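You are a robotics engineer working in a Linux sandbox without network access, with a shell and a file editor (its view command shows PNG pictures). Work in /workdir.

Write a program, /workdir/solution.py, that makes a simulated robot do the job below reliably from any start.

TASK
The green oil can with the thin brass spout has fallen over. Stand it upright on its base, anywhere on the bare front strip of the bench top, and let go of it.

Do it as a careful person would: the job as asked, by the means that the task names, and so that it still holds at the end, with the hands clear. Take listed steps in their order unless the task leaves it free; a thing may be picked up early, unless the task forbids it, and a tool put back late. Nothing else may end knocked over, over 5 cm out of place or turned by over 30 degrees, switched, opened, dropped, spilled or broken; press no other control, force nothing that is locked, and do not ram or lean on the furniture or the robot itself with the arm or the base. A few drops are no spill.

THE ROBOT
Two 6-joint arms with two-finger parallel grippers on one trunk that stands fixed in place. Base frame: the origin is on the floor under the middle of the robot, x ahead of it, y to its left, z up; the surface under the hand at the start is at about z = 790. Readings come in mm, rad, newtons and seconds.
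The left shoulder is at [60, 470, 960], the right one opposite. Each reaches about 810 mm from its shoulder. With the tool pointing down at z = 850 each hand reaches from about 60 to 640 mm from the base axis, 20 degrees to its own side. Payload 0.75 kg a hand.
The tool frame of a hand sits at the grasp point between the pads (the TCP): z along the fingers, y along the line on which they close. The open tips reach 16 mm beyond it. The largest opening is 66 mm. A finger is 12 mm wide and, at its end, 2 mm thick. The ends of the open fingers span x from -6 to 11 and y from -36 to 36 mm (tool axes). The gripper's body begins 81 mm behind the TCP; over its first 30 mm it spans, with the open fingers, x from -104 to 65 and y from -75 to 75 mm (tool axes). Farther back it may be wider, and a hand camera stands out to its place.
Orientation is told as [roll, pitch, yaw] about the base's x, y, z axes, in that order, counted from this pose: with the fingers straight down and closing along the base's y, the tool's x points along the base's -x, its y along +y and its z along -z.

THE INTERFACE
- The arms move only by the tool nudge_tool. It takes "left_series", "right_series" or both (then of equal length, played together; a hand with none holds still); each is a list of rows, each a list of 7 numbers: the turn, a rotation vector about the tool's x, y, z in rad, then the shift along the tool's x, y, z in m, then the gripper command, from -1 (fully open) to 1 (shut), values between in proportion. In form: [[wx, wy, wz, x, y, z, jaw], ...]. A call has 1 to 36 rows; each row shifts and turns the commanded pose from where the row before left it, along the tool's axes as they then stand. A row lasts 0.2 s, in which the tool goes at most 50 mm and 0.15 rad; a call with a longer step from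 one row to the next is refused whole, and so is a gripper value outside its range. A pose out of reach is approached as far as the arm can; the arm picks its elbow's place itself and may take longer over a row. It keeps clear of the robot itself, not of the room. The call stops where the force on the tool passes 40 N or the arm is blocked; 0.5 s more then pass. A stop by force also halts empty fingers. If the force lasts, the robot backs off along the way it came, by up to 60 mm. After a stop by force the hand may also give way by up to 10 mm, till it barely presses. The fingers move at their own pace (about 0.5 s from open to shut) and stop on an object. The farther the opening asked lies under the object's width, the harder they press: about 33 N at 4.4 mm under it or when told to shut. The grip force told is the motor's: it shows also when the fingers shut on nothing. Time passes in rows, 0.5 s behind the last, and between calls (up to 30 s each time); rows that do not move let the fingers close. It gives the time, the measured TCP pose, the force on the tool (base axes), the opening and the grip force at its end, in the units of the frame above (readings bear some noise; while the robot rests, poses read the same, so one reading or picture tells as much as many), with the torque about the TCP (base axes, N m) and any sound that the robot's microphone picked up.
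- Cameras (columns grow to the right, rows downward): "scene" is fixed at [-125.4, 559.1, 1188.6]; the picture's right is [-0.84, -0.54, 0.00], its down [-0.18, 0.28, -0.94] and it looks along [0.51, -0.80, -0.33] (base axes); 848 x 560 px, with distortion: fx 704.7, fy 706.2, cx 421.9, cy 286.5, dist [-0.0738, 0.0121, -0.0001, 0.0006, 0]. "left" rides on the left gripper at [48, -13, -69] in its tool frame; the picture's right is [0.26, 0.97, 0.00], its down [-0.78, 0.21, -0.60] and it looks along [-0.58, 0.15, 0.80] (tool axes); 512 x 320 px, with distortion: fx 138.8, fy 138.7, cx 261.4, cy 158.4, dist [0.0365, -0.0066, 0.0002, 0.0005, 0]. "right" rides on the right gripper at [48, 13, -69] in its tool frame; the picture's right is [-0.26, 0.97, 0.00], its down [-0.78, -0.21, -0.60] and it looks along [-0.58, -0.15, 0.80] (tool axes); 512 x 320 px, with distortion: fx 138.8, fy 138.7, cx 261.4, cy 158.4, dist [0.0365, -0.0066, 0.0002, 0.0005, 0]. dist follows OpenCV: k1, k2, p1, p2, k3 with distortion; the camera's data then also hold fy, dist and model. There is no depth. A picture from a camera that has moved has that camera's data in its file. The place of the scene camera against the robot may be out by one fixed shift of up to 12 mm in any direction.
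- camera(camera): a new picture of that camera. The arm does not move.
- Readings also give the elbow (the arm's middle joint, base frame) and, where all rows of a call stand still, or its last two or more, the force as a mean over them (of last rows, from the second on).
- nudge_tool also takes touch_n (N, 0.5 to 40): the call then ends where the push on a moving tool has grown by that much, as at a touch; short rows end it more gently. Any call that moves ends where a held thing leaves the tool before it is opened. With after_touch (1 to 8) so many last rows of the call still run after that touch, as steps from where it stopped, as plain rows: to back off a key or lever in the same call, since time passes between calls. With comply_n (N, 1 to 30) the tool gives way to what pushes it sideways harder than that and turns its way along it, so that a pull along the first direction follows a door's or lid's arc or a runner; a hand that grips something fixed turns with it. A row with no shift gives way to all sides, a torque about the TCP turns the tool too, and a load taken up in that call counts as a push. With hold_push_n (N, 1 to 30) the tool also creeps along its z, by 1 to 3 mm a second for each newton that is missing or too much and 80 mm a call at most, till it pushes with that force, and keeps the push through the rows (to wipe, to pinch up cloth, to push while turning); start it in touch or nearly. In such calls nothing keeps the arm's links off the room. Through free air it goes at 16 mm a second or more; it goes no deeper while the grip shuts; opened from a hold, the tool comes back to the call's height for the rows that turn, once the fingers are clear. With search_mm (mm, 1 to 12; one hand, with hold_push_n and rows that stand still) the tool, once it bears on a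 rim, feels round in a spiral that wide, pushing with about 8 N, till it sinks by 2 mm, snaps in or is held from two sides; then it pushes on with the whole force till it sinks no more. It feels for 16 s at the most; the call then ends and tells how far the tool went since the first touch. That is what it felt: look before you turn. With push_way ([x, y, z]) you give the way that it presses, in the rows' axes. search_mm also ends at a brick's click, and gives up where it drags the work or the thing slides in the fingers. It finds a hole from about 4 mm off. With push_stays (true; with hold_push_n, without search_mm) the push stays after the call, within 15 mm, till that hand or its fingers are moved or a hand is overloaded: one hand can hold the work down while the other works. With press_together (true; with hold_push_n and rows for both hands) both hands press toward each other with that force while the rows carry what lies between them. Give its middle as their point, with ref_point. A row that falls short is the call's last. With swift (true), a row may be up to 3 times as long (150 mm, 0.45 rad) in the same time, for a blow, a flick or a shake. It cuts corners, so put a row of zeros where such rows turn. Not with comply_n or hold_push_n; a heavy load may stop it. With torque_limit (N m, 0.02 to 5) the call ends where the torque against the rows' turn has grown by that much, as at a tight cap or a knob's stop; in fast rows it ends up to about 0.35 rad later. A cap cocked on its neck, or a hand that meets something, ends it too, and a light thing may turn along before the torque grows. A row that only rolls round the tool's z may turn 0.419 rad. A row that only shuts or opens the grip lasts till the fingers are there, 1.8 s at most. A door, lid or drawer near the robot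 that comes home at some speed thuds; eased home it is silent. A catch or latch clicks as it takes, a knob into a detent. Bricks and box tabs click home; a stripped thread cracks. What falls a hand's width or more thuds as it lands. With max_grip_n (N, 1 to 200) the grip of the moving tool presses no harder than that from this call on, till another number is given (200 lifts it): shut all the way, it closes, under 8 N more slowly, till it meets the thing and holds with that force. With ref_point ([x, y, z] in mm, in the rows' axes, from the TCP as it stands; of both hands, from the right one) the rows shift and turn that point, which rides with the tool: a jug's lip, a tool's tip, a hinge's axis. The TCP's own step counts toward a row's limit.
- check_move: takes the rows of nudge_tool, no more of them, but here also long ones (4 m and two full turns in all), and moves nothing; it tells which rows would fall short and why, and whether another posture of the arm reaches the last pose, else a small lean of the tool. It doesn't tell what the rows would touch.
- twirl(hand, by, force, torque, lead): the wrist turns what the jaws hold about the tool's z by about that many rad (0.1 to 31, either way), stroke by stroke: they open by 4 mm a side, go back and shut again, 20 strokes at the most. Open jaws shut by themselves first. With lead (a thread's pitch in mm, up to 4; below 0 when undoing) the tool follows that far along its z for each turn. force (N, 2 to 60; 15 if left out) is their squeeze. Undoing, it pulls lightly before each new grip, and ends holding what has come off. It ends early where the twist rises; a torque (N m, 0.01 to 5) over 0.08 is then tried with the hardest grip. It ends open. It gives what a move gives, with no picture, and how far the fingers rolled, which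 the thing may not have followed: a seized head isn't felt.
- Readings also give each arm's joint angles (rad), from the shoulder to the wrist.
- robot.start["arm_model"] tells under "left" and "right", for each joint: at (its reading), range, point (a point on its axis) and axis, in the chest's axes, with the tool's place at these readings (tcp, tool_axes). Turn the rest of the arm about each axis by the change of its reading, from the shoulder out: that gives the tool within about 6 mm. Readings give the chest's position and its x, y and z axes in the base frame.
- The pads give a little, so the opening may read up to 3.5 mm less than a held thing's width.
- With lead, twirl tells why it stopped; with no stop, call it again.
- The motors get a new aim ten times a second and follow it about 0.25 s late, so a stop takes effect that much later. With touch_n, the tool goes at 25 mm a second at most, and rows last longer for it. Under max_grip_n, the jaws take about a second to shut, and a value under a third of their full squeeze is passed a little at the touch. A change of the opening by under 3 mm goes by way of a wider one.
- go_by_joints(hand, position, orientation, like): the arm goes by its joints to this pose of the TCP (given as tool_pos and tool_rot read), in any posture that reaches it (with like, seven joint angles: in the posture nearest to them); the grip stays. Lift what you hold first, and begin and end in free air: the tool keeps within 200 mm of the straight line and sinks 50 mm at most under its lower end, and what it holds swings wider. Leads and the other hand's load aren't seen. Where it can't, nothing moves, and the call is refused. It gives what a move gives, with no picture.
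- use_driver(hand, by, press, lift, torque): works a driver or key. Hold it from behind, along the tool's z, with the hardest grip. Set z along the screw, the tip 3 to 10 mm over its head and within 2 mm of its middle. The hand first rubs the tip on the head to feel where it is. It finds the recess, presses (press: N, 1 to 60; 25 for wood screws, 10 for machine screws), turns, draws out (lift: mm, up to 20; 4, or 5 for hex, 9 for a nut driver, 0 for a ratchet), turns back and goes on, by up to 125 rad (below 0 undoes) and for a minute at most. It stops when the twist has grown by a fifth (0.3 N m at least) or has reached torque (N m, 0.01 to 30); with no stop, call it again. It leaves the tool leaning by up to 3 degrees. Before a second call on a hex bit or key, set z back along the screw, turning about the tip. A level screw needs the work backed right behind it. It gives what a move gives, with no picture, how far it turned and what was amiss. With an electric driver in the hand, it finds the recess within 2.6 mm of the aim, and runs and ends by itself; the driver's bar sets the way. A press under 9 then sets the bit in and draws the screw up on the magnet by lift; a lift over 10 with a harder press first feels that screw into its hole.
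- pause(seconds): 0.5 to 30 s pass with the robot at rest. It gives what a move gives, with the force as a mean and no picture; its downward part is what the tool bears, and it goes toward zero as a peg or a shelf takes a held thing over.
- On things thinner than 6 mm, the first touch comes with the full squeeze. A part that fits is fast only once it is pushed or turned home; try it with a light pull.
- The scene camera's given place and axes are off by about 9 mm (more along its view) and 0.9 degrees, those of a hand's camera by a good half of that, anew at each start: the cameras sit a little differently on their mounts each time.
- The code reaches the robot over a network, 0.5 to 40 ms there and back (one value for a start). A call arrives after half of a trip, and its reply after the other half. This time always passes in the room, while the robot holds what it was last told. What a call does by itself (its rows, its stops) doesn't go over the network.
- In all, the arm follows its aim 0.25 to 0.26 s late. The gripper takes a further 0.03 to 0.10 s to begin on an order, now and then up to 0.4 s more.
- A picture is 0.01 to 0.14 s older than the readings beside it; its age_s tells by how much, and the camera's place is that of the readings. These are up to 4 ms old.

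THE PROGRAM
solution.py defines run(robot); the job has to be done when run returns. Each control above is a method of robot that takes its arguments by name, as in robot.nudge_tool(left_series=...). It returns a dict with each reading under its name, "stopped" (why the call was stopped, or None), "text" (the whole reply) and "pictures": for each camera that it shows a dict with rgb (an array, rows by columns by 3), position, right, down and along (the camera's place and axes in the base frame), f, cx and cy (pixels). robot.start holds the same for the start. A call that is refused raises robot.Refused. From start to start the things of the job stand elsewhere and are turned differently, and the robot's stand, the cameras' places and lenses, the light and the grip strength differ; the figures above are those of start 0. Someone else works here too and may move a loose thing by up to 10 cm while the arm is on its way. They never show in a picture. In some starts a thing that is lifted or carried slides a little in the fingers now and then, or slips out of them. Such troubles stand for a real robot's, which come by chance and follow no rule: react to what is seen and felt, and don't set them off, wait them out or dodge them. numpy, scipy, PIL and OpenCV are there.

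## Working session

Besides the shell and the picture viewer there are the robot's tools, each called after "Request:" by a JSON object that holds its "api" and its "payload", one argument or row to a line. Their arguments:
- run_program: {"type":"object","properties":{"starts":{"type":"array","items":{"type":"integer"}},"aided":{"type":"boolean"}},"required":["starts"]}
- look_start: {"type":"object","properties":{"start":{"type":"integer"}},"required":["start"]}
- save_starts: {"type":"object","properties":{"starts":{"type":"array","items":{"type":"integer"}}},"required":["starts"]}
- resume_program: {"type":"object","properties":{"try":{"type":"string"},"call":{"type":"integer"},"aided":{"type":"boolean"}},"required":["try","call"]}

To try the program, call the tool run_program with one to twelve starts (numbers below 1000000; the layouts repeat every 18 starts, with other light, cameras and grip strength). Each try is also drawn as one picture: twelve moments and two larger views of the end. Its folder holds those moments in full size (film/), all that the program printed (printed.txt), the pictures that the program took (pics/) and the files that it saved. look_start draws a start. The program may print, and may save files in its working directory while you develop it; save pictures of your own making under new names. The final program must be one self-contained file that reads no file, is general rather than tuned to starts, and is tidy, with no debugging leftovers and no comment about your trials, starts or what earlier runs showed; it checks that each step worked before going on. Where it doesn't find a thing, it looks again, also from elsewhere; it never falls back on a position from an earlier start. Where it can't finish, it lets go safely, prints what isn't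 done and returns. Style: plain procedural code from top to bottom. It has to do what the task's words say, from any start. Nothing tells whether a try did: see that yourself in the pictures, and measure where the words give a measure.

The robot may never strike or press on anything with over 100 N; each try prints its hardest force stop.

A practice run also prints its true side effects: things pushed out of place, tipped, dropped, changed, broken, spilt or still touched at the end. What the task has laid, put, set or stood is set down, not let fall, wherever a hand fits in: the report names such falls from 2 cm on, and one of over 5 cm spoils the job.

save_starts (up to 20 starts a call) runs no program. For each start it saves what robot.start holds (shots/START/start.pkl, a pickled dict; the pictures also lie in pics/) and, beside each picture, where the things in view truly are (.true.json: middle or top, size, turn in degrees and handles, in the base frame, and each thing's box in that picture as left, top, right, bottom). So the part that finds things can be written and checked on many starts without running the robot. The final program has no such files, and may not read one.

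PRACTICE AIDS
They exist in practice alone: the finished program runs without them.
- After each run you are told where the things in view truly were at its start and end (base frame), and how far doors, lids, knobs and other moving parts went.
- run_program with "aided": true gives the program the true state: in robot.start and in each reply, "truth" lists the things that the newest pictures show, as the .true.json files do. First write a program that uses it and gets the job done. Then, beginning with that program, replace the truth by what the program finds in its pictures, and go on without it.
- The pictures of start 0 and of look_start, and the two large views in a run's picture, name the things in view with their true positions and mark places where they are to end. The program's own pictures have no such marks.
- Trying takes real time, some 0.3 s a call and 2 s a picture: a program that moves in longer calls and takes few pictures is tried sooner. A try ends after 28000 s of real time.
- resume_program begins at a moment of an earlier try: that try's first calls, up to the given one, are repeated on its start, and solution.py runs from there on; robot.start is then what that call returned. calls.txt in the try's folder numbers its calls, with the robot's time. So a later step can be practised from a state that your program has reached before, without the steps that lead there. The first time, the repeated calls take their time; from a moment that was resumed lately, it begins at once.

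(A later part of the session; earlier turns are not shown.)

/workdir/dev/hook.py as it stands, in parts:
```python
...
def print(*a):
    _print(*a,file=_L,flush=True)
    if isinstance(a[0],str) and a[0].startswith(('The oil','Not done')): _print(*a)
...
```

Request:
{"api": "run_program", "payload": {
  "starts": [540000,540001,540003,540005,540007,540008,540010,540011,540013,540015,540016,540017]
}}

```text
start 540000: the program ran to its end; ended at 59 s after 38 calls; force stops 0; side effects: none; picture: runs/032_start540000/film.png
truly, at the start (base frame, mm): oil can middle [292.0, 140.0, 832.0], turned -82.0 degrees; assembly bench front strip top [360.0, -130.0, 790.0], turned -90.0 degrees; marker pen middle [360.0, -90.0, 799.0], turned -90.0 degrees; cap feed button middle [540.0, -195.0, 840.0], slid to -0.0 (shut 0.0, open 4.0); spring feed button middle [540.0, -247.0, 840.0], slid to -0.0 (shut 0.0, open 4.0); test button middle [540.0, -299.0, 840.0], slid to -0.0 (shut 0.0, open 4.0); belt switch middle [603.0, -195.0, 849.0], turned to 0.0 degrees (shut -50.0, open 50.0); air valve middle [603.0, -259.0, 849.0], turned to 90.0 degrees (shut 0.0, open 90.0); reset button middle [540.0, -351.0, 840.0], slid to -0.0 (shut 0.0, open 4.0); main switch middle [603.0, -323.0, 849.0], turned to 90.0 degrees (shut 0.0, open 90.0); fallen cylinder cap middle [667.0, 238.0, 795.0], turned -70.0 degrees; emergency stop middle [598.0, -403.0, 862.0], slid to 0.0 (shut 0.0, open 8.0)
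truly, at the end (base frame, mm): oil can middle [320.0, 125.0, 883.0], turned 7.0 degrees; assembly bench front strip top [360.0, -130.0, 790.0], turned -90.0 degrees; marker pen middle [360.0, -90.0, 799.0], turned -90.0 degrees; fallen cylinder cap middle [667.0, 238.0, 795.0], turned -70.0 degrees; cap feed button middle [540.0, -195.0, 840.0], slid to -0.0 (shut 0.0, open 4.0); spring feed button middle [540.0, -247.0, 840.0], slid to -0.0 (shut 0.0, open 4.0); belt switch middle [603.0, -195.0, 849.0], turned to 0.0 degrees (shut -50.0, open 50.0); wide-bore cylinder body middle [773.0, 305.0, 829.0], turned -75.0 degrees; test button middle [540.0, -299.0, 840.0], slid to -0.0 (shut 0.0, open 4.0); air valve middle [603.0, -259.0, 849.0], turned to 90.0 degrees (shut 0.0, open 90.0); reset button middle [540.0, -351.0, 840.0], slid to -0.0 (shut 0.0, open 4.0); spring shuttle middle [805.0, 86.0, 810.0], slid to 0.0 (shut 0.0, open 69.0)
truly, parts that move: cap feed button slides from 0 (shut) to 4 (open) mm: -0 at the start, -0 to -0 on the way, -0 at the end; spring feed button slides from 0 (shut) to 4 (open) mm: -0 at the start, -0 to -0 on the way, -0 at the end; test button slides from 0 (shut) to 4 (open) mm: -0 at the start, -0 to -0 on the way, -0 at the end; belt switch turns from -50 (shut) to 50 (open) degrees: 0 at the start, 0 to 0 on the way, 0 at the end; air valve turns from 0 (shut) to 90 (open) degrees: 90 at the start, 90 to 90 on the way, 90 at the end; reset button slides from 0 (shut) to 4 (open) mm: -0 at the start, -0 to -0 on the way, -0 at the end; main switch turns from 0 (shut) to 90 (open) degrees: 90 at the start, 90 to 90 on the way, 90 at the end; emergency stop slides from 0 (shut) to 8 (open) mm: 0 at the start, 0 to 0 on the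 way, 0 at the end
The oil can stands on the front strip.

start 540001: the program ran to its end; ended at 51 s after 31 calls; force stops 0; side effects: none; picture: runs/032_start540001/film.png
truly, at the start (base frame, mm): oil can middle [292.0, 140.0, 832.0], turned -82.0 degrees; assembly bench front strip top [360.0, -130.0, 790.0], turned -90.0 degrees; marker pen middle [360.0, -34.0, 799.0], turned -90.0 degrees; cap feed button middle [540.0, -195.0, 840.0], slid to -0.0 (shut 0.0, open 4.0); spring feed button middle [540.0, -247.0, 840.0], slid to -0.0 (shut 0.0, open 4.0); test button middle [540.0, -299.0, 840.0], slid to -0.0 (shut 0.0, open 4.0); belt switch middle [603.0, -195.0, 849.0], turned to 0.0 degrees (shut -50.0, open 50.0); air valve middle [603.0, -259.0, 849.0], turned to 90.0 degrees (shut 0.0, open 90.0); fallen cylinder cap middle [666.0, 238.0, 795.0], turned -70.0 degrees
truly, at the end (base frame, mm): oil can middle [328.0, 120.0, 883.0], turned 3.0 degrees; assembly bench front strip top [360.0, -130.0, 790.0], turned -90.0 degrees; marker pen middle [360.0, -34.0, 799.0], turned -90.0 degrees; fallen cylinder cap middle [666.0, 238.0, 795.0], turned -70.0 degrees; spring feed button middle [540.0, -247.0, 840.0], slid to -0.0 (shut 0.0, open 4.0); wide-bore cylinder body middle [772.0, 305.0, 829.0], turned -75.0 degrees; spring shuttle middle [805.0, 86.0, 810.0], slid to 0.0 (shut 0.0, open 69.0)
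truly, parts that move: cap feed button slides from 0 (shut) to 4 (open) mm: -0 at the start, -0 to -0 on the way, -0 at the end; spring feed button slides from 0 (shut) to 4 (open) mm: -0 at the start, -0 to -0 on the way, -0 at the end; test button slides from 0 (shut) to 4 (open) mm: -0 at the start, -0 to -0 on the way, -0 at the end; belt switch turns from -50 (shut) to 50 (open) degrees: 0 at the start, 0 to 0 on the way, 0 at the end; air valve turns from 0 (shut) to 90 (open) degrees: 90 at the start, 90 to 90 on the way, 90 at the end; main switch turns from 0 (shut) to 90 (open) degrees: 90 at the start, 90 to 90 on the way, 90 at the end; emergency stop slides from 0 (shut) to 8 (open) mm: 0 at the start, 0 to 0 on the way, 0 at the end; spring shuttle slides from 0 (shut) to 69 (open) mm: 0 at the start, 0 to 0 on the way, 0 at the end
The oil can stands on the front strip.

start 540003: the program ran to its end; ended at 62 s after 31 calls; force stops 0; side effects: none; picture: runs/032_start540003/film.png
truly, at the start (base frame, mm): oil can middle [292.0, 90.0, 832.0], turned -82.0 degrees; assembly bench front strip top [360.0, -180.0, 790.0], turned -90.0 degrees; marker pen middle [282.0, -182.0, 799.0], turned -90.0 degrees; cap feed button middle [540.0, -245.0, 840.0], slid to -0.0 (shut 0.0, open 4.0); spring feed button middle [540.0, -297.0, 840.0], slid to -0.0 (shut 0.0, open 4.0); test button middle [540.0, -349.0, 840.0], slid to -0.0 (shut 0.0, open 4.0); belt switch middle [603.0, -245.0, 849.0], turned to 0.0 degrees (shut -50.0, open 50.0); air valve middle [603.0, -309.0, 849.0], turned to 90.0 degrees (shut 0.0, open 90.0); reset button middle [540.0, -401.0, 840.0], slid to -0.0 (shut 0.0, open 4.0); main switch middle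 [603.0, -373.0, 849.0], turned to 90.0 degrees (shut 0.0, open 90.0); emergency stop middle [598.0, -453.0, 862.0], slid to 0.0 (shut 0.0, open 8.0); fallen cylinder cap middle [666.0, 188.0, 795.0], turned -70.0 degrees; tester guard lid middle [724.0, -370.0, 849.0], turned to -0.0 degrees (shut 0.0, open 100.0); wide-bore cylinder body middle [547.0, -552.0, 806.0], turned -90.0 degrees
truly, at the end (base frame, mm): oil can middle [369.0, 73.0, 883.0], turned 175.0 degrees; assembly bench front strip top [360.0, -180.0, 790.0], turned -90.0 degrees; marker pen middle [282.0, -182.0, 799.0], turned -90.0 degrees; cap feed button middle [540.0, -245.0, 840.0], slid to -0.0 (shut 0.0, open 4.0); spring feed button middle [540.0, -297.0, 840.0], slid to -0.0 (shut 0.0, open 4.0); belt switch middle [603.0, -245.0, 849.0], turned to 0.0 degrees (shut -50.0, open 50.0); air valve middle [603.0, -309.0, 849.0], turned to 90.0 degrees (shut 0.0, open 90.0); fallen cylinder cap middle [666.0, 188.0, 795.0], turned -70.0 degrees
truly, parts that move: cap feed button slides from 0 (shut) to 4 (open) mm: -0 at the start, -0 to -0 on the way, -0 at the end; spring feed button slides from 0 (shut) to 4 (open) mm: -0 at the start, -0 to -0 on the way, -0 at the end; test button slides from 0 (shut) to 4 (open) mm: -0 at the start, -0 to -0 on the way, -0 at the end; belt switch turns from -50 (shut) to 50 (open) degrees: 0 at the start, 0 to 0 on the way, 0 at the end; air valve turns from 0 (shut) to 90 (open) degrees: 90 at the start, 90 to 90 on the way, 90 at the end; reset button slides from 0 (shut) to 4 (open) mm: -0 at the start, -0 to -0 on the way, -0 at the end; main switch turns from 0 (shut) to 90 (open) degrees: 90 at the start, 90 to 90 on the way, 90 at the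 end; emergency stop slides from 0 (shut) to 8 (open) mm: 0 at the start, 0 to 0 on the way, 0 at the end
The oil can stands on the front strip.

start 540005: the program ran to its end; ended at 77 s after 44 calls; force stops 2, the hardest at 40 N; side effects: none; picture: runs/032_start540005/film.png
truly, at the start (base frame, mm): oil can middle [342.0, 90.0, 832.0], turned -82.0 degrees; assembly bench front strip top [410.0, -180.0, 790.0], turned -90.0 degrees; marker pen middle [410.0, -358.0, 799.0], turned -90.0 degrees; cap feed button middle [590.0, -245.0, 840.0], slid to -0.0 (shut 0.0, open 4.0); spring feed button middle [590.0, -297.0, 840.0], slid to -0.0 (shut 0.0, open 4.0); test button middle [590.0, -349.0, 840.0], slid to -0.0 (shut 0.0, open 4.0); belt switch middle [653.0, -245.0, 849.0], turned to 0.0 degrees (shut -50.0, open 50.0); reset button middle [590.0, -401.0, 840.0], slid to -0.0 (shut 0.0, open 4.0); air valve middle [653.0, -309.0, 849.0], turned to 90.0 degrees (shut 0.0, open 90.0); main switch middle [653.0, -373.0, 849.0], turned to 90.0 degrees (shut 0.0, open 90.0); emergency stop middle [648.0, -453.0, 862.0], slid to 0.0 (shut 0.0, open 8.0); fallen cylinder cap middle [717.0, 188.0, 795.0], turned -70.0 degrees
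truly, at the end (base frame, mm): oil can middle [432.0, 95.0, 883.0], turned -154.0 degrees; assembly bench front strip top [410.0, -180.0, 790.0], turned -90.0 degrees; belt switch middle [653.0, -245.0, 849.0], turned to 0.0 degrees (shut -50.0, open 50.0); marker pen middle [410.0, -358.0, 799.0], turned -90.0 degrees; air valve middle [653.0, -309.0, 849.0], turned to 90.0 degrees (shut 0.0, open 90.0); fallen cylinder cap middle [717.0, 188.0, 795.0], turned -70.0 degrees
truly, parts that move: cap feed button slides from 0 (shut) to 4 (open) mm: -0 at the start, -0 to -0 on the way, -0 at the end; spring feed button slides from 0 (shut) to 4 (open) mm: -0 at the start, -0 to -0 on the way, -0 at the end; test button slides from 0 (shut) to 4 (open) mm: -0 at the start, -0 to -0 on the way, -0 at the end; belt switch turns from -50 (shut) to 50 (open) degrees: 0 at the start, 0 to 0 on the way, 0 at the end; reset button slides from 0 (shut) to 4 (open) mm: -0 at the start, -0 to -0 on the way, -0 at the end; air valve turns from 0 (shut) to 90 (open) degrees: 90 at the start, 90 to 90 on the way, 90 at the end; main switch turns from 0 (shut) to 90 (open) degrees: 90 at the start, 90 to 90 on the way, 90 at the end; emergency stop slides from 0 (shut) to 8 (open) mm: 0 at the start, 0 to 0 on the way, 0 at the end
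The oil can stands on the front strip.

start 540007: the program ran to its end; ended at 81 s after 44 calls; force stops 0; side effects: none; picture: runs/032_start540007/film.png
truly, at the start (base frame, mm): oil can middle [339.0, 176.0, 799.0], turned -86.0 degrees; assembly bench front strip top [410.0, -130.0, 790.0], turned -90.0 degrees; marker pen middle [410.0, -50.0, 799.0], turned -89.0 degrees; cap feed button middle [590.0, -195.0, 840.0], slid to -0.0 (shut 0.0, open 4.0); spring feed button middle [590.0, -247.0, 840.0], slid to -0.0 (shut 0.0, open 4.0); test button middle [590.0, -299.0, 840.0], slid to -0.0 (shut 0.0, open 4.0); belt switch middle [653.0, -195.0, 849.0], turned to 0.0 degrees (shut -50.0, open 50.0); air valve middle [653.0, -259.0, 849.0], turned to 90.0 degrees (shut 0.0, open 90.0); main switch middle [653.0, -323.0, 849.0], turned to 90.0 degrees (shut 0.0, open 90.0); fallen cylinder cap middle [717.0, 238.0, 795.0], turned -70.0 degrees; tester guard lid middle [774.0, -320.0, 849.0], turned to -0.0 degrees (shut 0.0, open 100.0)
truly, at the end (base frame, mm): oil can middle [362.0, 97.0, 883.0], turned 23.0 degrees; assembly bench front strip top [410.0, -130.0, 790.0], turned -90.0 degrees; marker pen middle [410.0, -50.0, 799.0], turned -89.0 degrees; fallen cylinder cap middle [717.0, 238.0, 795.0], turned -70.0 degrees; cap feed button middle [590.0, -195.0, 840.0], slid to -0.0 (shut 0.0, open 4.0); spring feed button middle [590.0, -247.0, 840.0], slid to -0.0 (shut 0.0, open 4.0); belt switch middle [653.0, -195.0, 849.0], turned to 0.0 degrees (shut -50.0, open 50.0); wide-bore cylinder body middle [823.0, 305.0, 829.0], turned -75.0 degrees
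truly, parts that move: cap feed button slides from 0 (shut) to 4 (open) mm: -0 at the start, -0 to -0 on the way, -0 at the end; spring feed button slides from 0 (shut) to 4 (open) mm: -0 at the start, -0 to -0 on the way, -0 at the end; test button slides from 0 (shut) to 4 (open) mm: -0 at the start, -0 to -0 on the way, -0 at the end; belt switch turns from -50 (shut) to 50 (open) degrees: 0 at the start, 0 to 0 on the way, 0 at the end; air valve turns from 0 (shut) to 90 (open) degrees: 90 at the start, 90 to 90 on the way, 90 at the end; main switch turns from 0 (shut) to 90 (open) degrees: 90 at the start, 90 to 90 on the way, 90 at the end; tester guard lid turns from 0 (shut) to 100 (open) degrees: -0 at the start, -0 to -0 on the way, -0 at the end; spring shuttle slides from 0 (shut) to 69 (open) mm: 0 at the start, 0 to 0 on the way, 0 at the end
The oil can stands on the front strip.

start 540008: the program ran to its end; ended at 63 s after 42 calls; force stops 0; side effects: none; picture: runs/032_start540008/film.png
truly, at the start (base frame, mm): oil can middle [292.0, 190.0, 832.0], turned -82.0 degrees; assembly bench front strip top [360.0, -80.0, 790.0], turned -90.0 degrees; marker pen middle [360.0, -241.0, 799.0], turned -90.0 degrees; cap feed button middle [540.0, -145.0, 840.0], slid to -0.0 (shut 0.0, open 4.0); spring feed button middle [540.0, -197.0, 840.0], slid to -0.0 (shut 0.0, open 4.0); test button middle [540.0, -249.0, 840.0], slid to -0.0 (shut 0.0, open 4.0); belt switch middle [603.0, -145.0, 849.0], turned to 0.0 degrees (shut -50.0, open 50.0); reset button middle [540.0, -301.0, 840.0], slid to -0.0 (shut 0.0, open 4.0); air valve middle [603.0, -209.0, 849.0], turned to 90.0 degrees (shut 0.0, open 90.0); fallen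 cylinder cap middle [666.0, 288.0, 795.0], turned -70.0 degrees; main switch middle [603.0, -273.0, 849.0], turned to 90.0 degrees (shut 0.0, open 90.0)
truly, at the end (base frame, mm): oil can middle [322.0, 166.0, 883.0], turned 12.0 degrees; assembly bench front strip top [360.0, -80.0, 790.0], turned -90.0 degrees; fallen cylinder cap middle [666.0, 288.0, 795.0], turned -70.0 degrees; marker pen middle [360.0, -241.0, 799.0], turned -90.0 degrees; belt switch middle [603.0, -145.0, 849.0], turned to 0.0 degrees (shut -50.0, open 50.0); wide-bore cylinder body middle [772.0, 355.0, 829.0], turned -75.0 degrees; spring shuttle middle [805.0, 136.0, 810.0], slid to 0.0 (shut 0.0, open 69.0)
truly, parts that move: cap feed button slides from 0 (shut) to 4 (open) mm: -0 at the start, -0 to -0 on the way, -0 at the end; spring feed button slides from 0 (shut) to 4 (open) mm: -0 at the start, -0 to -0 on the way, -0 at the end; test button slides from 0 (shut) to 4 (open) mm: -0 at the start, -0 to -0 on the way, -0 at the end; belt switch turns from -50 (shut) to 50 (open) degrees: 0 at the start, 0 to 0 on the way, 0 at the end; reset button slides from 0 (shut) to 4 (open) mm: -0 at the start, -0 to -0 on the way, -0 at the end; air valve turns from 0 (shut) to 90 (open) degrees: 90 at the start, 90 to 90 on the way, 90 at the end; main switch turns from 0 (shut) to 90 (open) degrees: 90 at the start, 90 to 90 on the way, 90 at the end; emergency stop slides from 0 (shut) to 8 (open) mm: 0 at the start, 0 to 0 on the way, 0 at the end
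The oil can stands on the front strip.

start 540010: the program ran to its end; ended at 61 s after 38 calls; force stops 0; side effects: none; picture: runs/032_start540010/film.png
truly, at the start (base frame, mm): oil can middle [292.0, 190.0, 832.0], turned -82.0 degrees; assembly bench front strip top [360.0, -80.0, 790.0], turned -90.0 degrees; marker pen middle [360.0, 15.0, 799.0], turned -90.0 degrees; cap feed button middle [540.0, -145.0, 840.0], slid to -0.0 (shut 0.0, open 4.0); spring feed button middle [540.0, -197.0, 840.0], slid to -0.0 (shut 0.0, open 4.0); test button middle [540.0, -249.0, 840.0], slid to -0.0 (shut 0.0, open 4.0); belt switch middle [603.0, -145.0, 849.0], turned to 0.0 degrees (shut -50.0, open 50.0); air valve middle [603.0, -209.0, 849.0], turned to 90.0 degrees (shut 0.0, open 90.0); main switch middle [603.0, -273.0, 849.0], turned to 90.0 degrees (shut 0.0, open 90.0); fallen cylinder cap middle [666.0, 288.0, 795.0], turned -70.0 degrees
truly, at the end (base frame, mm): oil can middle [316.0, 175.0, 883.0], turned 4.0 degrees; assembly bench front strip top [360.0, -80.0, 790.0], turned -90.0 degrees; marker pen middle [360.0, 15.0, 799.0], turned -90.0 degrees; fallen cylinder cap middle [666.0, 288.0, 795.0], turned -70.0 degrees; cap feed button middle [540.0, -145.0, 840.0], slid to -0.0 (shut 0.0, open 4.0); spring feed button middle [540.0, -197.0, 840.0], slid to -0.0 (shut 0.0, open 4.0); test button middle [540.0, -249.0, 840.0], slid to -0.0 (shut 0.0, open 4.0); wide-bore cylinder body middle [772.0, 355.0, 829.0], turned -75.0 degrees; coil spring middle [805.0, 177.0, 819.0], turned -90.0 degrees; spring shuttle middle [805.0, 136.0, 810.0], slid to 0.0 (shut 0.0, open 69.0)
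truly, parts that move: cap feed button slides from 0 (shut) to 4 (open) mm: -0 at the start, -0 to -0 on the way, -0 at the end; spring feed button slides from 0 (shut) to 4 (open) mm: -0 at the start, -0 to -0 on the way, -0 at the end; test button slides from 0 (shut) to 4 (open) mm: -0 at the start, -0 to -0 on the way, -0 at the end; belt switch turns from -50 (shut) to 50 (open) degrees: 0 at the start, 0 to 0 on the way, 0 at the end; air valve turns from 0 (shut) to 90 (open) degrees: 90 at the start, 90 to 90 on the way, 90 at the end; main switch turns from 0 (shut) to 90 (open) degrees: 90 at the start, 90 to 90 on the way, 90 at the end; reset button slides from 0 (shut) to 4 (open) mm: -0 at the start, -0 to -0 on the way, -0 at the end; emergency stop slides from 0 (shut) to 8 (open) mm: 0 at the start, 0 to 0 on the way, 0 at the end
The oil can stands on the front strip.

start 540011: the program ran to its end; ended at 62 s after 41 calls; force stops 0; side effects: none; picture: runs/032_start540011/film.png
truly, at the start (base frame, mm): oil can middle [292.0, 190.0, 832.0], turned -82.0 degrees; assembly bench front strip top [360.0, -80.0, 790.0], turned -90.0 degrees; marker pen middle [300.0, -82.0, 799.0], turned -90.0 degrees; cap feed button middle [540.0, -145.0, 840.0], slid to -0.0 (shut 0.0, open 4.0); spring feed button middle [540.0, -197.0, 840.0], slid to -0.0 (shut 0.0, open 4.0); belt switch middle [603.0, -145.0, 849.0], turned to 0.0 degrees (shut -50.0, open 50.0); test button middle [540.0, -249.0, 840.0], slid to -0.0 (shut 0.0, open 4.0); air valve middle [603.0, -209.0, 849.0], turned to 90.0 degrees (shut 0.0, open 90.0); main switch middle [603.0, -273.0, 849.0], turned to 90.0 degrees (shut 0.0, open 90.0); tester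 guard lid middle [724.0, -270.0, 849.0], turned to -0.0 degrees (shut 0.0, open 100.0)
truly, at the end (base frame, mm): oil can middle [302.0, 164.0, 883.0], turned 12.0 degrees; assembly bench front strip top [360.0, -80.0, 790.0], turned -90.0 degrees; marker pen middle [300.0, -82.0, 799.0], turned -90.0 degrees; fallen cylinder cap middle [667.0, 288.0, 795.0], turned -70.0 degrees; wide-bore cylinder body middle [773.0, 355.0, 829.0], turned -75.0 degrees
truly, parts that move: cap feed button slides from 0 (shut) to 4 (open) mm: -0 at the start, -0 to -0 on the way, -0 at the end; spring feed button slides from 0 (shut) to 4 (open) mm: -0 at the start, -0 to -0 on the way, -0 at the end; belt switch turns from -50 (shut) to 50 (open) degrees: 0 at the start, 0 to 0 on the way, 0 at the end; test button slides from 0 (shut) to 4 (open) mm: -0 at the start, -0 to -0 on the way, -0 at the end; air valve turns from 0 (shut) to 90 (open) degrees: 90 at the start, 90 to 90 on the way, 90 at the end; main switch turns from 0 (shut) to 90 (open) degrees: 90 at the start, 90 to 90 on the way, 90 at the end; tester guard lid turns from 0 (shut) to 100 (open) degrees: -0 at the start, -0 to -0 on the way, -0 at the end; spring shuttle slides from 0 (shut) to 69 (open) mm: 0 at the start, 0 to 0 on the way, 0 at the end
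The oil can stands on the front strip.

start 540013: the program ran to its end; ended at 62 s after 41 calls; force stops 0; side effects: none; picture: runs/032_start540013/film.png
truly, at the start (base frame, mm): oil can middle [347.0, 136.0, 832.0], turned -95.0 degrees; assembly bench front strip top [410.0, -130.0, 790.0], turned -90.0 degrees; marker pen middle [429.0, -106.0, 799.0], turned -95.0 degrees; cap feed button middle [590.0, -195.0, 840.0], slid to -0.0 (shut 0.0, open 4.0); spring feed button middle [590.0, -247.0, 840.0], slid to -0.0 (shut 0.0, open 4.0); test button middle [590.0, -299.0, 840.0], slid to -0.0 (shut 0.0, open 4.0); belt switch middle [653.0, -195.0, 849.0], turned to 0.0 degrees (shut -50.0, open 50.0); reset button middle [590.0, -351.0, 840.0], slid to -0.0 (shut 0.0, open 4.0); air valve middle [653.0, -259.0, 849.0], turned to 90.0 degrees (shut 0.0, open 90.0); main switch middle [653.0, -323.0, 849.0], turned to 90.0 degrees (shut 0.0, open 90.0); emergency stop middle [648.0, -403.0, 862.0], slid to 0.0 (shut 0.0, open 8.0)
truly, at the end (base frame, mm): oil can middle [391.0, 95.0, 883.0], turned 12.0 degrees; assembly bench front strip top [410.0, -130.0, 790.0], turned -90.0 degrees; marker pen middle [429.0, -106.0, 799.0], turned -95.0 degrees; fallen cylinder cap middle [717.0, 238.0, 795.0], turned -70.0 degrees; cap feed button middle [590.0, -195.0, 840.0], slid to -0.0 (shut 0.0, open 4.0); spring feed button middle [590.0, -247.0, 840.0], slid to -0.0 (shut 0.0, open 4.0); belt switch middle [653.0, -195.0, 849.0], turned to 0.0 degrees (shut -50.0, open 50.0); test button middle [590.0, -299.0, 840.0], slid to -0.0 (shut 0.0, open 4.0); wide-bore cylinder body middle [823.0, 305.0, 829.0], turned -75.0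 degrees; air valve middle [653.0, -259.0, 849.0], turned to 90.0 degrees (shut 0.0, open 90.0); reset button middle [590.0, -351.0, 840.0], slid to -0.0 (shut 0.0, open 4.0); spring shuttle middle [855.0, 86.0, 810.0], slid to 0.0 (shut 0.0, open 69.0); main switch middle [653.0, -323.0, 849.0], turned to 90.0 degrees (shut 0.0, open 90.0)
truly, parts that move: cap feed button slides from 0 (shut) to 4 (open) mm: -0 at the start, -0 to -0 on the way, -0 at the end; spring feed button slides from 0 (shut) to 4 (open) mm: -0 at the start, -0 to -0 on the way, -0 at the end; test button slides from 0 (shut) to 4 (open) mm: -0 at the start, -0 to -0 on the way, -0 at the end; belt switch turns from -50 (shut) to 50 (open) degrees: 0 at the start, 0 to 0 on the way, 0 at the end; reset button slides from 0 (shut) to 4 (open) mm: -0 at the start, -0 to -0 on the way, -0 at the end; air valve turns from 0 (shut) to 90 (open) degrees: 90 at the start, 90 to 90 on the way, 90 at the end; main switch turns from 0 (shut) to 90 (open) degrees: 90 at the start, 90 to 90 on the way, 90 at the end; emergency stop slides from 0 (shut) to 8 (open) mm: 0 at the start, 0 to 0 on the way, 0 at the end
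The oil can stands on the front strip.

start 540015: the program ran to its end; ended at 60 s after 38 calls; force stops 0; side effects: none; picture: runs/032_start540015/film.png
truly, at the start (base frame, mm): oil can middle [292.0, 140.0, 832.0], turned -82.0 degrees; assembly bench front strip top [360.0, -130.0, 790.0], turned -90.0 degrees; marker pen middle [262.0, -132.0, 799.0], turned -90.0 degrees; cap feed button middle [540.0, -195.0, 840.0], slid to -0.0 (shut 0.0, open 4.0); spring feed button middle [540.0, -247.0, 840.0], slid to -0.0 (shut 0.0, open 4.0); test button middle [540.0, -299.0, 840.0], slid to -0.0 (shut 0.0, open 4.0); belt switch middle [603.0, -195.0, 849.0], turned to 0.0 degrees (shut -50.0, open 50.0); air valve middle [603.0, -259.0, 849.0], turned to 90.0 degrees (shut 0.0, open 90.0); reset button middle [540.0, -351.0, 840.0], slid to -0.0 (shut 0.0, open 4.0); main switch middle [603.0, -323.0, 849.0], turned to 90.0 degrees (shut 0.0, open 90.0); emergency stop middle [598.0, -403.0, 862.0], slid to 0.0 (shut 0.0, open 8.0); fallen cylinder cap middle [667.0, 238.0, 795.0], turned -70.0 degrees
truly, at the end (base frame, mm): oil can middle [331.0, 107.0, 883.0], turned 6.0 degrees; assembly bench front strip top [360.0, -130.0, 790.0], turned -90.0 degrees; marker pen middle [262.0, -132.0, 799.0], turned -90.0 degrees; fallen cylinder cap middle [667.0, 238.0, 795.0], turned -70.0 degrees; spring feed button middle [540.0, -247.0, 840.0], slid to -0.0 (shut 0.0, open 4.0); test button middle [540.0, -299.0, 840.0], slid to -0.0 (shut 0.0, open 4.0); wide-bore cylinder body middle [773.0, 305.0, 829.0], turned -75.0 degrees; spring shuttle middle [805.0, 86.0, 810.0], slid to 0.0 (shut 0.0, open 69.0)
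truly, parts that move: cap feed button slides from 0 (shut) to 4 (open) mm: -0 at the start, -0 to -0 on the way, -0 at the end; spring feed button slides from 0 (shut) to 4 (open) mm: -0 at the start, -0 to -0 on the way, -0 at the end; test button slides from 0 (shut) to 4 (open) mm: -0 at the start, -0 to -0 on the way, -0 at the end; belt switch turns from -50 (shut) to 50 (open) degrees: 0 at the start, 0 to 0 on the way, 0 at the end; air valve turns from 0 (shut) to 90 (open) degrees: 90 at the start, 90 to 90 on the way, 90 at the end; reset button slides from 0 (shut) to 4 (open) mm: -0 at the start, -0 to -0 on the way, -0 at the end; main switch turns from 0 (shut) to 90 (open) degrees: 90 at the start, 90 to 90 on the way, 90 at the end; emergency stop slides from 0 (shut) to 8 (open) mm: 0 at the start, 0 to 0 on the way, 0 at the end
The oil can stands on the front strip.

start 540016: the program ran to its end; ended at 66 s after 39 calls; force stops 0; side effects: none; picture: runs/032_start540016/film.png
truly, at the start (base frame, mm): oil can middle [292.0, 90.0, 832.0], turned -82.0 degrees; assembly bench front strip top [360.0, -180.0, 790.0], turned -90.0 degrees; marker pen middle [360.0, -367.0, 799.0], turned -90.0 degrees; cap feed button middle [540.0, -245.0, 840.0], slid to -0.0 (shut 0.0, open 4.0); spring feed button middle [540.0, -297.0, 840.0], slid to -0.0 (shut 0.0, open 4.0); test button middle [540.0, -349.0, 840.0], slid to -0.0 (shut 0.0, open 4.0); reset button middle [540.0, -401.0, 840.0], slid to -0.0 (shut 0.0, open 4.0); belt switch middle [603.0, -245.0, 849.0], turned to 0.0 degrees (shut -50.0, open 50.0); air valve middle [603.0, -309.0, 849.0], turned to 90.0 degrees (shut 0.0, open 90.0); main switch middle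 [603.0, -373.0, 849.0], turned to 90.0 degrees (shut 0.0, open 90.0); emergency stop middle [598.0, -453.0, 862.0], slid to 0.0 (shut 0.0, open 8.0); fallen cylinder cap middle [667.0, 188.0, 795.0], turned -70.0 degrees
truly, at the end (base frame, mm): oil can middle [392.0, 75.0, 883.0], turned -152.0 degrees; assembly bench front strip top [360.0, -180.0, 790.0], turned -90.0 degrees; cap feed button middle [540.0, -245.0, 840.0], slid to -0.0 (shut 0.0, open 4.0); belt switch middle [603.0, -245.0, 849.0], turned to 0.0 degrees (shut -50.0, open 50.0); marker pen middle [360.0, -367.0, 799.0], turned -90.0 degrees; air valve middle [603.0, -309.0, 849.0], turned to 90.0 degrees (shut 0.0, open 90.0); fallen cylinder cap middle [667.0, 188.0, 795.0], turned -70.0 degrees
truly, parts that move: cap feed button slides from 0 (shut) to 4 (open) mm: -0 at the start, -0 to -0 on the way, -0 at the end; spring feed button slides from 0 (shut) to 4 (open) mm: -0 at the start, -0 to -0 on the way, -0 at the end; test button slides from 0 (shut) to 4 (open) mm: -0 at the start, -0 to -0 on the way, -0 at the end; reset button slides from 0 (shut) to 4 (open) mm: -0 at the start, -0 to -0 on the way, -0 at the end; belt switch turns from -50 (shut) to 50 (open) degrees: 0 at the start, 0 to 0 on the way, 0 at the end; air valve turns from 0 (shut) to 90 (open) degrees: 90 at the start, 90 to 90 on the way, 90 at the end; main switch turns from 0 (shut) to 90 (open) degrees: 90 at the start, 90 to 90 on the way, 90 at the end; emergency stop slides from 0 (shut) to 8 (open) mm: 0 at the start, 0 to 0 on the way, 0 at the end
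The oil can stands on the front strip.

start 540017: the program ran to its end; ended at 57 s after 34 calls; force stops 0; side effects: none; picture: runs/032_start540017/film.png
truly, at the start (base frame, mm): oil can middle [342.0, 140.0, 832.0], turned -82.0 degrees; assembly bench front strip top [410.0, -130.0, 790.0], turned -90.0 degrees; marker pen middle [410.0, -272.0, 799.0], turned -90.0 degrees; cap feed button middle [590.0, -195.0, 840.0], slid to -0.0 (shut 0.0, open 4.0); spring feed button middle [590.0, -247.0, 840.0], slid to -0.0 (shut 0.0, open 4.0); fallen cylinder cap middle [717.0, 238.0, 795.0], turned -70.0 degrees
truly, at the end (base frame, mm): oil can middle [428.0, 103.0, 883.0], turned 147.0 degrees; marker pen middle [410.0, -272.0, 799.0], turned -90.0 degrees; test button middle [590.0, -299.0, 840.0], slid to -0.0 (shut 0.0, open 4.0); spring feed button middle [590.0, -247.0, 840.0], slid to -0.0 (shut 0.0, open 4.0); reset button middle [590.0, -351.0, 840.0], slid to -0.0 (shut 0.0, open 4.0); cap feed button middle [590.0, -195.0, 840.0], slid to -0.0 (shut 0.0, open 4.0); air valve middle [653.0, -259.0, 849.0], turned to 90.0 degrees (shut 0.0, open 90.0); main switch middle [653.0, -323.0, 849.0], turned to 90.0 degrees (shut 0.0, open 90.0); emergency stop middle [648.0, -403.0, 862.0], slid to 0.0 (shut 0.0, open 8.0); belt switch middle [653.0, -195.0, 849.0], turned to 0.0 degrees (shut -50.0, open 50.0)
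truly, parts that move: cap feed button slides from 0 (shut) to 4 (open) mm: -0 at the start, -0 to -0 on the way, -0 at the end; spring feed button slides from 0 (shut) to 4 (open) mm: -0 at the start, -0 to -0 on the way, -0 at the end; test button slides from 0 (shut) to 4 (open) mm: -0 at the start, -0 to -0 on the way, -0 at the end; reset button slides from 0 (shut) to 4 (open) mm: -0 at the start, -0 to -0 on the way, -0 at the end; air valve turns from 0 (shut) to 90 (open) degrees: 90 at the start, 90 to 90 on the way, 90 at the end; main switch turns from 0 (shut) to 90 (open) degrees: 90 at the start, 90 to 90 on the way, 90 at the end; emergency stop slides from 0 (shut) to 8 (open) mm: 0 at the start, 0 to 0 on the way, 0 at the end; belt switch turns from -50 (shut) to 50 (open) degrees: 0 at the start, 0 to 0 on the way, 0 at the end
The oil can stands on the front strip.
```

```bash
cd /workdir; md5sum solution.py dev/final_v2.py runs/032_start540017/solution.py; for s in 540003 540017 540005; do echo "== $s"; awk '{printf "%s:%s%s ",$1,$2,($4=="camera"?"c":"")}' runs/032_start$s/calls.txt; echo; done; python - <<'E'
import glob,numpy as np
from PIL import Image,ImageDraw
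ds=sorted(glob.glob('runs/032_*'))
M=Image.new('RGB',(4*364,3*240))
for i,d in enumerate(ds):
    im=Image.open(d+'/film.png').convert('RGB').crop((17,600,623,1000)).resize((364,240))
    ImageDraw.Draw(im).text((3,3),d[-6:],fill='yellow')
    M.paste(im,(i%4*364,i//4*240))
M.save('dev/ends.png')
F=Image.new('RGB',(1280,1800))
for i,s in enumerate((540003,540017,540005)):
    F.paste(Image.open(f'runs/032_start{s}/film.png').convert('RGB').crop((0,0,1280,600)),(0,600*i))
F.save('dev/three.png')
E={0:(320,7,360),1:(328,3,360),3:(369,175,360),5:(432,-154,410),7:(362,23,410),8:(322,12,360),10:(316,4,360),11:(302,12,360),13:(391,12,410),15:(331,6,360),16:(392,-152,360),17:(428,147,410)}
print({k:round(125-38.5-abs(x+30.5*np.cos(np.radians(a))-c)) for k,(x,a,c) in E.items()})
E
```

```text
d96efe5c832bc281a749bbe3b6575e42  solution.py
d96efe5c832bc281a749bbe3b6575e42  dev/final_v2.py
d96efe5c832bc281a749bbe3b6575e42  runs/032_start540017/solution.py
== 540003
1:5.0 2:6.7 3:6.8c 4:18.2 5:23.0 6:23.0c 7:24.7 8:24.7c 9:26.2 10:26.2c 11:27.8 12:27.9c 13:29.7 14:31.0 15:33.1 16:34.7 17:40.5 18:43.8 19:43.9c 20:44.0c 21:46.0 22:47.2 23:48.7 24:48.7c 25:48.9c 26:54.6 27:55.9 28:60.3 29:61.8 30:61.8c 31:62.0c 
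== 540017
1:4.5 2:6.1 3:6.1c 4:17.2 5:17.2c 6:19.0 7:19.9 8:20.0c 9:21.5 10:21.5c 11:23.4 12:23.5c 13:25.4 14:26.8 15:29.2 16:30.8 17:38.4 18:38.5c 19:38.5c 20:41.3 21:42.0 22:42.8 23:43.5 24:44.2 25:45.0 26:45.7 27:46.5 28:47.2 29:48.2 30:50.3 31:54.7 32:56.9 33:56.9c 34:57.0c 
== 540005
1:4.5 2:6.7 3:6.7c 4:20.6 5:25.4 6:25.4c 7:28.5 8:29.4 9:29.4c 10:31.0 11:31.0c 12:32.9 13:32.9c 14:34.9 15:36.2 16:38.4 17:40.0 18:44.5 19:47.7 20:47.7c 21:47.9c 22:54.7 23:55.8 24:56.8 25:59.8 26:59.8c 27:60.0c 28:61.3 29:62.0 30:62.7 31:63.5 32:64.2 33:64.9 34:65.7 35:66.4 36:67.1 37:67.9 38:68.6 39:69.5 40:70.9 41:75.2 42:76.8 43:76.8c 44:76.9c 
{0: 77, 1: 85, 3: 65, 5: 81, 7: 67, 8: 78, 10: 73, 11: 58, 13: 76, 15: 85, 16: 81, 17: 79}
```

View /workdir/dev/ends.png

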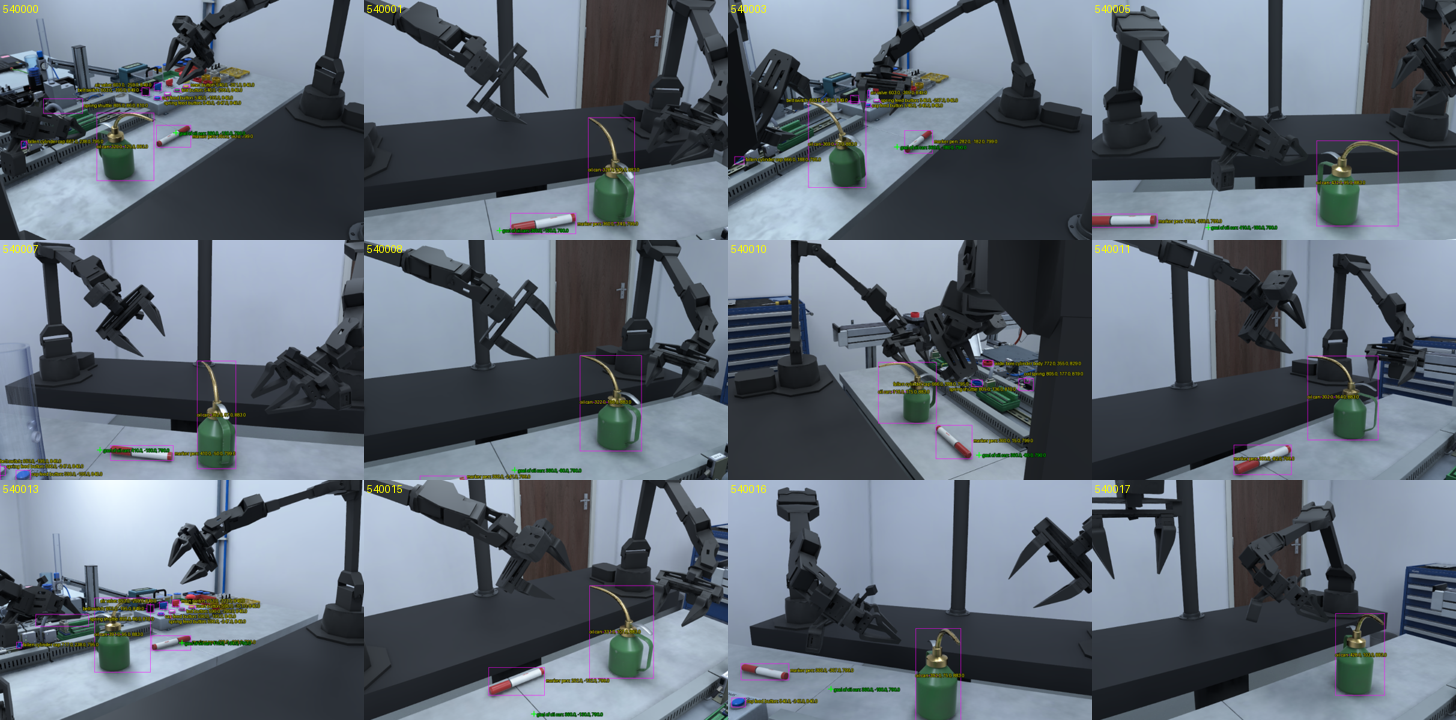

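View /workdir/dev/three.png

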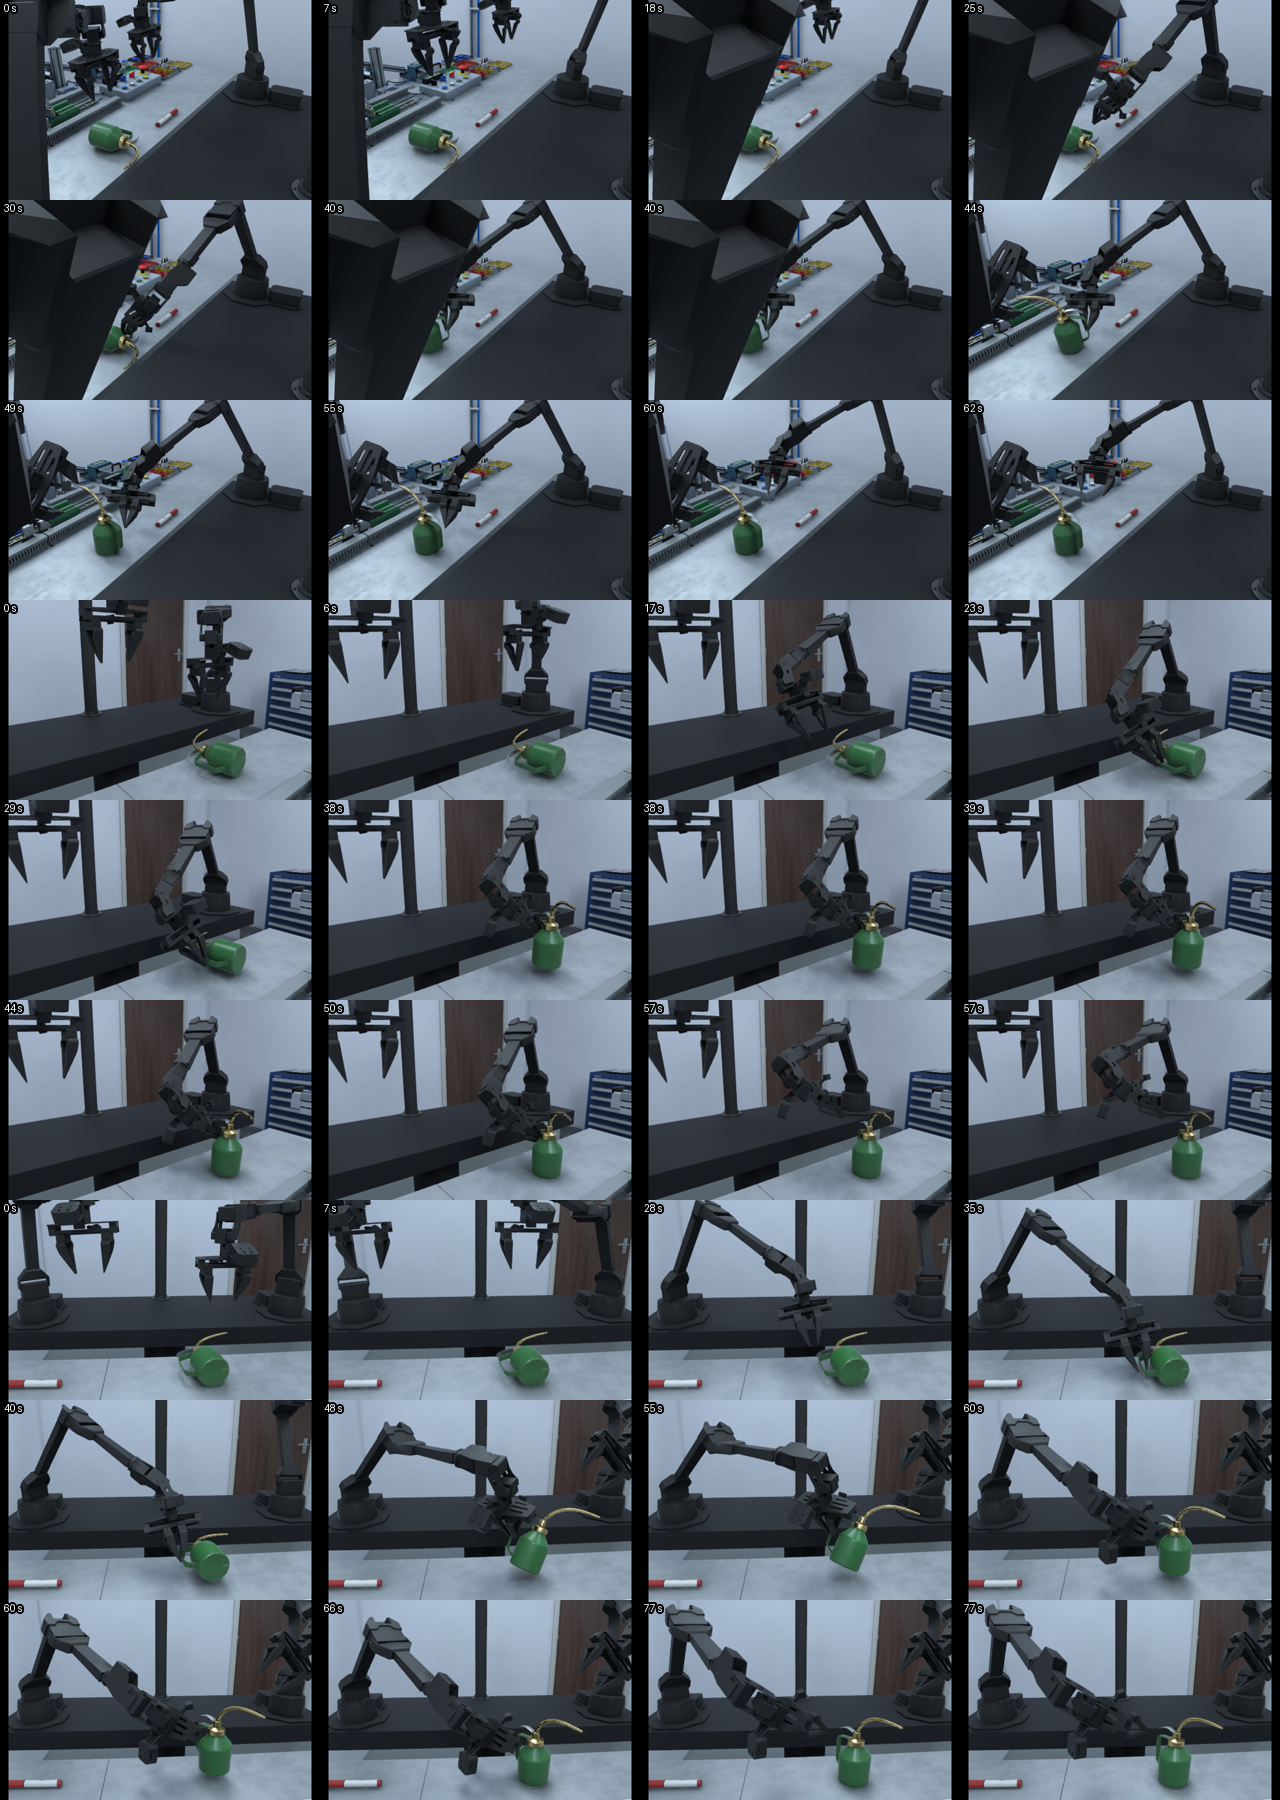

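```bash
cd /workdir; md5sum solution.py dev/final_v2.py; ls -d */ | head -30; D=$(find . -maxdepth 3 -type d -name '032_start540003'); echo $D; cat $D/calls.txt | cut -c1-220; echo ----; cat $D/printed.txt; ls $D $D/pics $D/film
```

```text
d96efe5c832bc281a749bbe3b6575e42  solution.py
d96efe5c832bc281a749bbe3b6575e42  dev/final_v2.py
__pycache__/
dev/
pics/
runs/
shots/
start0/
./runs/032_start540003
1 5.0 s nudge_tool
2 6.7 s nudge_tool
3 6.8 s camera
4 18.2 s nudge_tool
5 23.0 s nudge_tool
6 23.0 s camera
7 24.7 s nudge_tool
8 24.7 s camera
9 26.2 s nudge_tool
10 26.2 s camera
11 27.8 s nudge_tool
12 27.9 s camera
13 29.7 s nudge_tool
14 31.0 s nudge_tool
15 33.1 s nudge_tool
16 34.7 s nudge_tool
17 40.5 s nudge_tool
18 43.8 s nudge_tool
19 43.9 s camera
20 44.0 s camera
21 46.0 s nudge_tool
22 47.2 s nudge_tool
23 48.7 s nudge_tool
24 48.7 s camera
25 48.9 s camera
26 54.6 s nudge_tool
27 55.9 s nudge_tool
28 60.3 s nudge_tool
29 61.8 s nudge_tool
30 61.8 s camera
31 62.0 s camera
----
The oil can stands on the front strip.
./runs/032_start540003:
calls.txt
film
film.png
pics
printed.txt
solution.py

./runs/032_start540003/film:
00_0s.png
01_7s.png
02_18s.png
03_25s.png
04_30s.png
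05_40s.png
06_40s.png
07_44s.png
08_49s.png
09_55s.png
10_60s.png
11_62s.png

./runs/032_start540003/pics:
000_left.json
000_left.png
000_right.json
000_right.png
000_scene.json
000_scene.png
004_left.json
004_left.png
008_right.json
008_right.png
011_right.json
011_right.png
013_right.json
013_right.png
015_right.json
015_right.png
024_left.json
024_left.png
025_scene.json
025_scene.png
029_left.json
029_left.png
030_scene.json
030_scene.png
037_left.json
037_left.png
038_right.json
038_right.png
```

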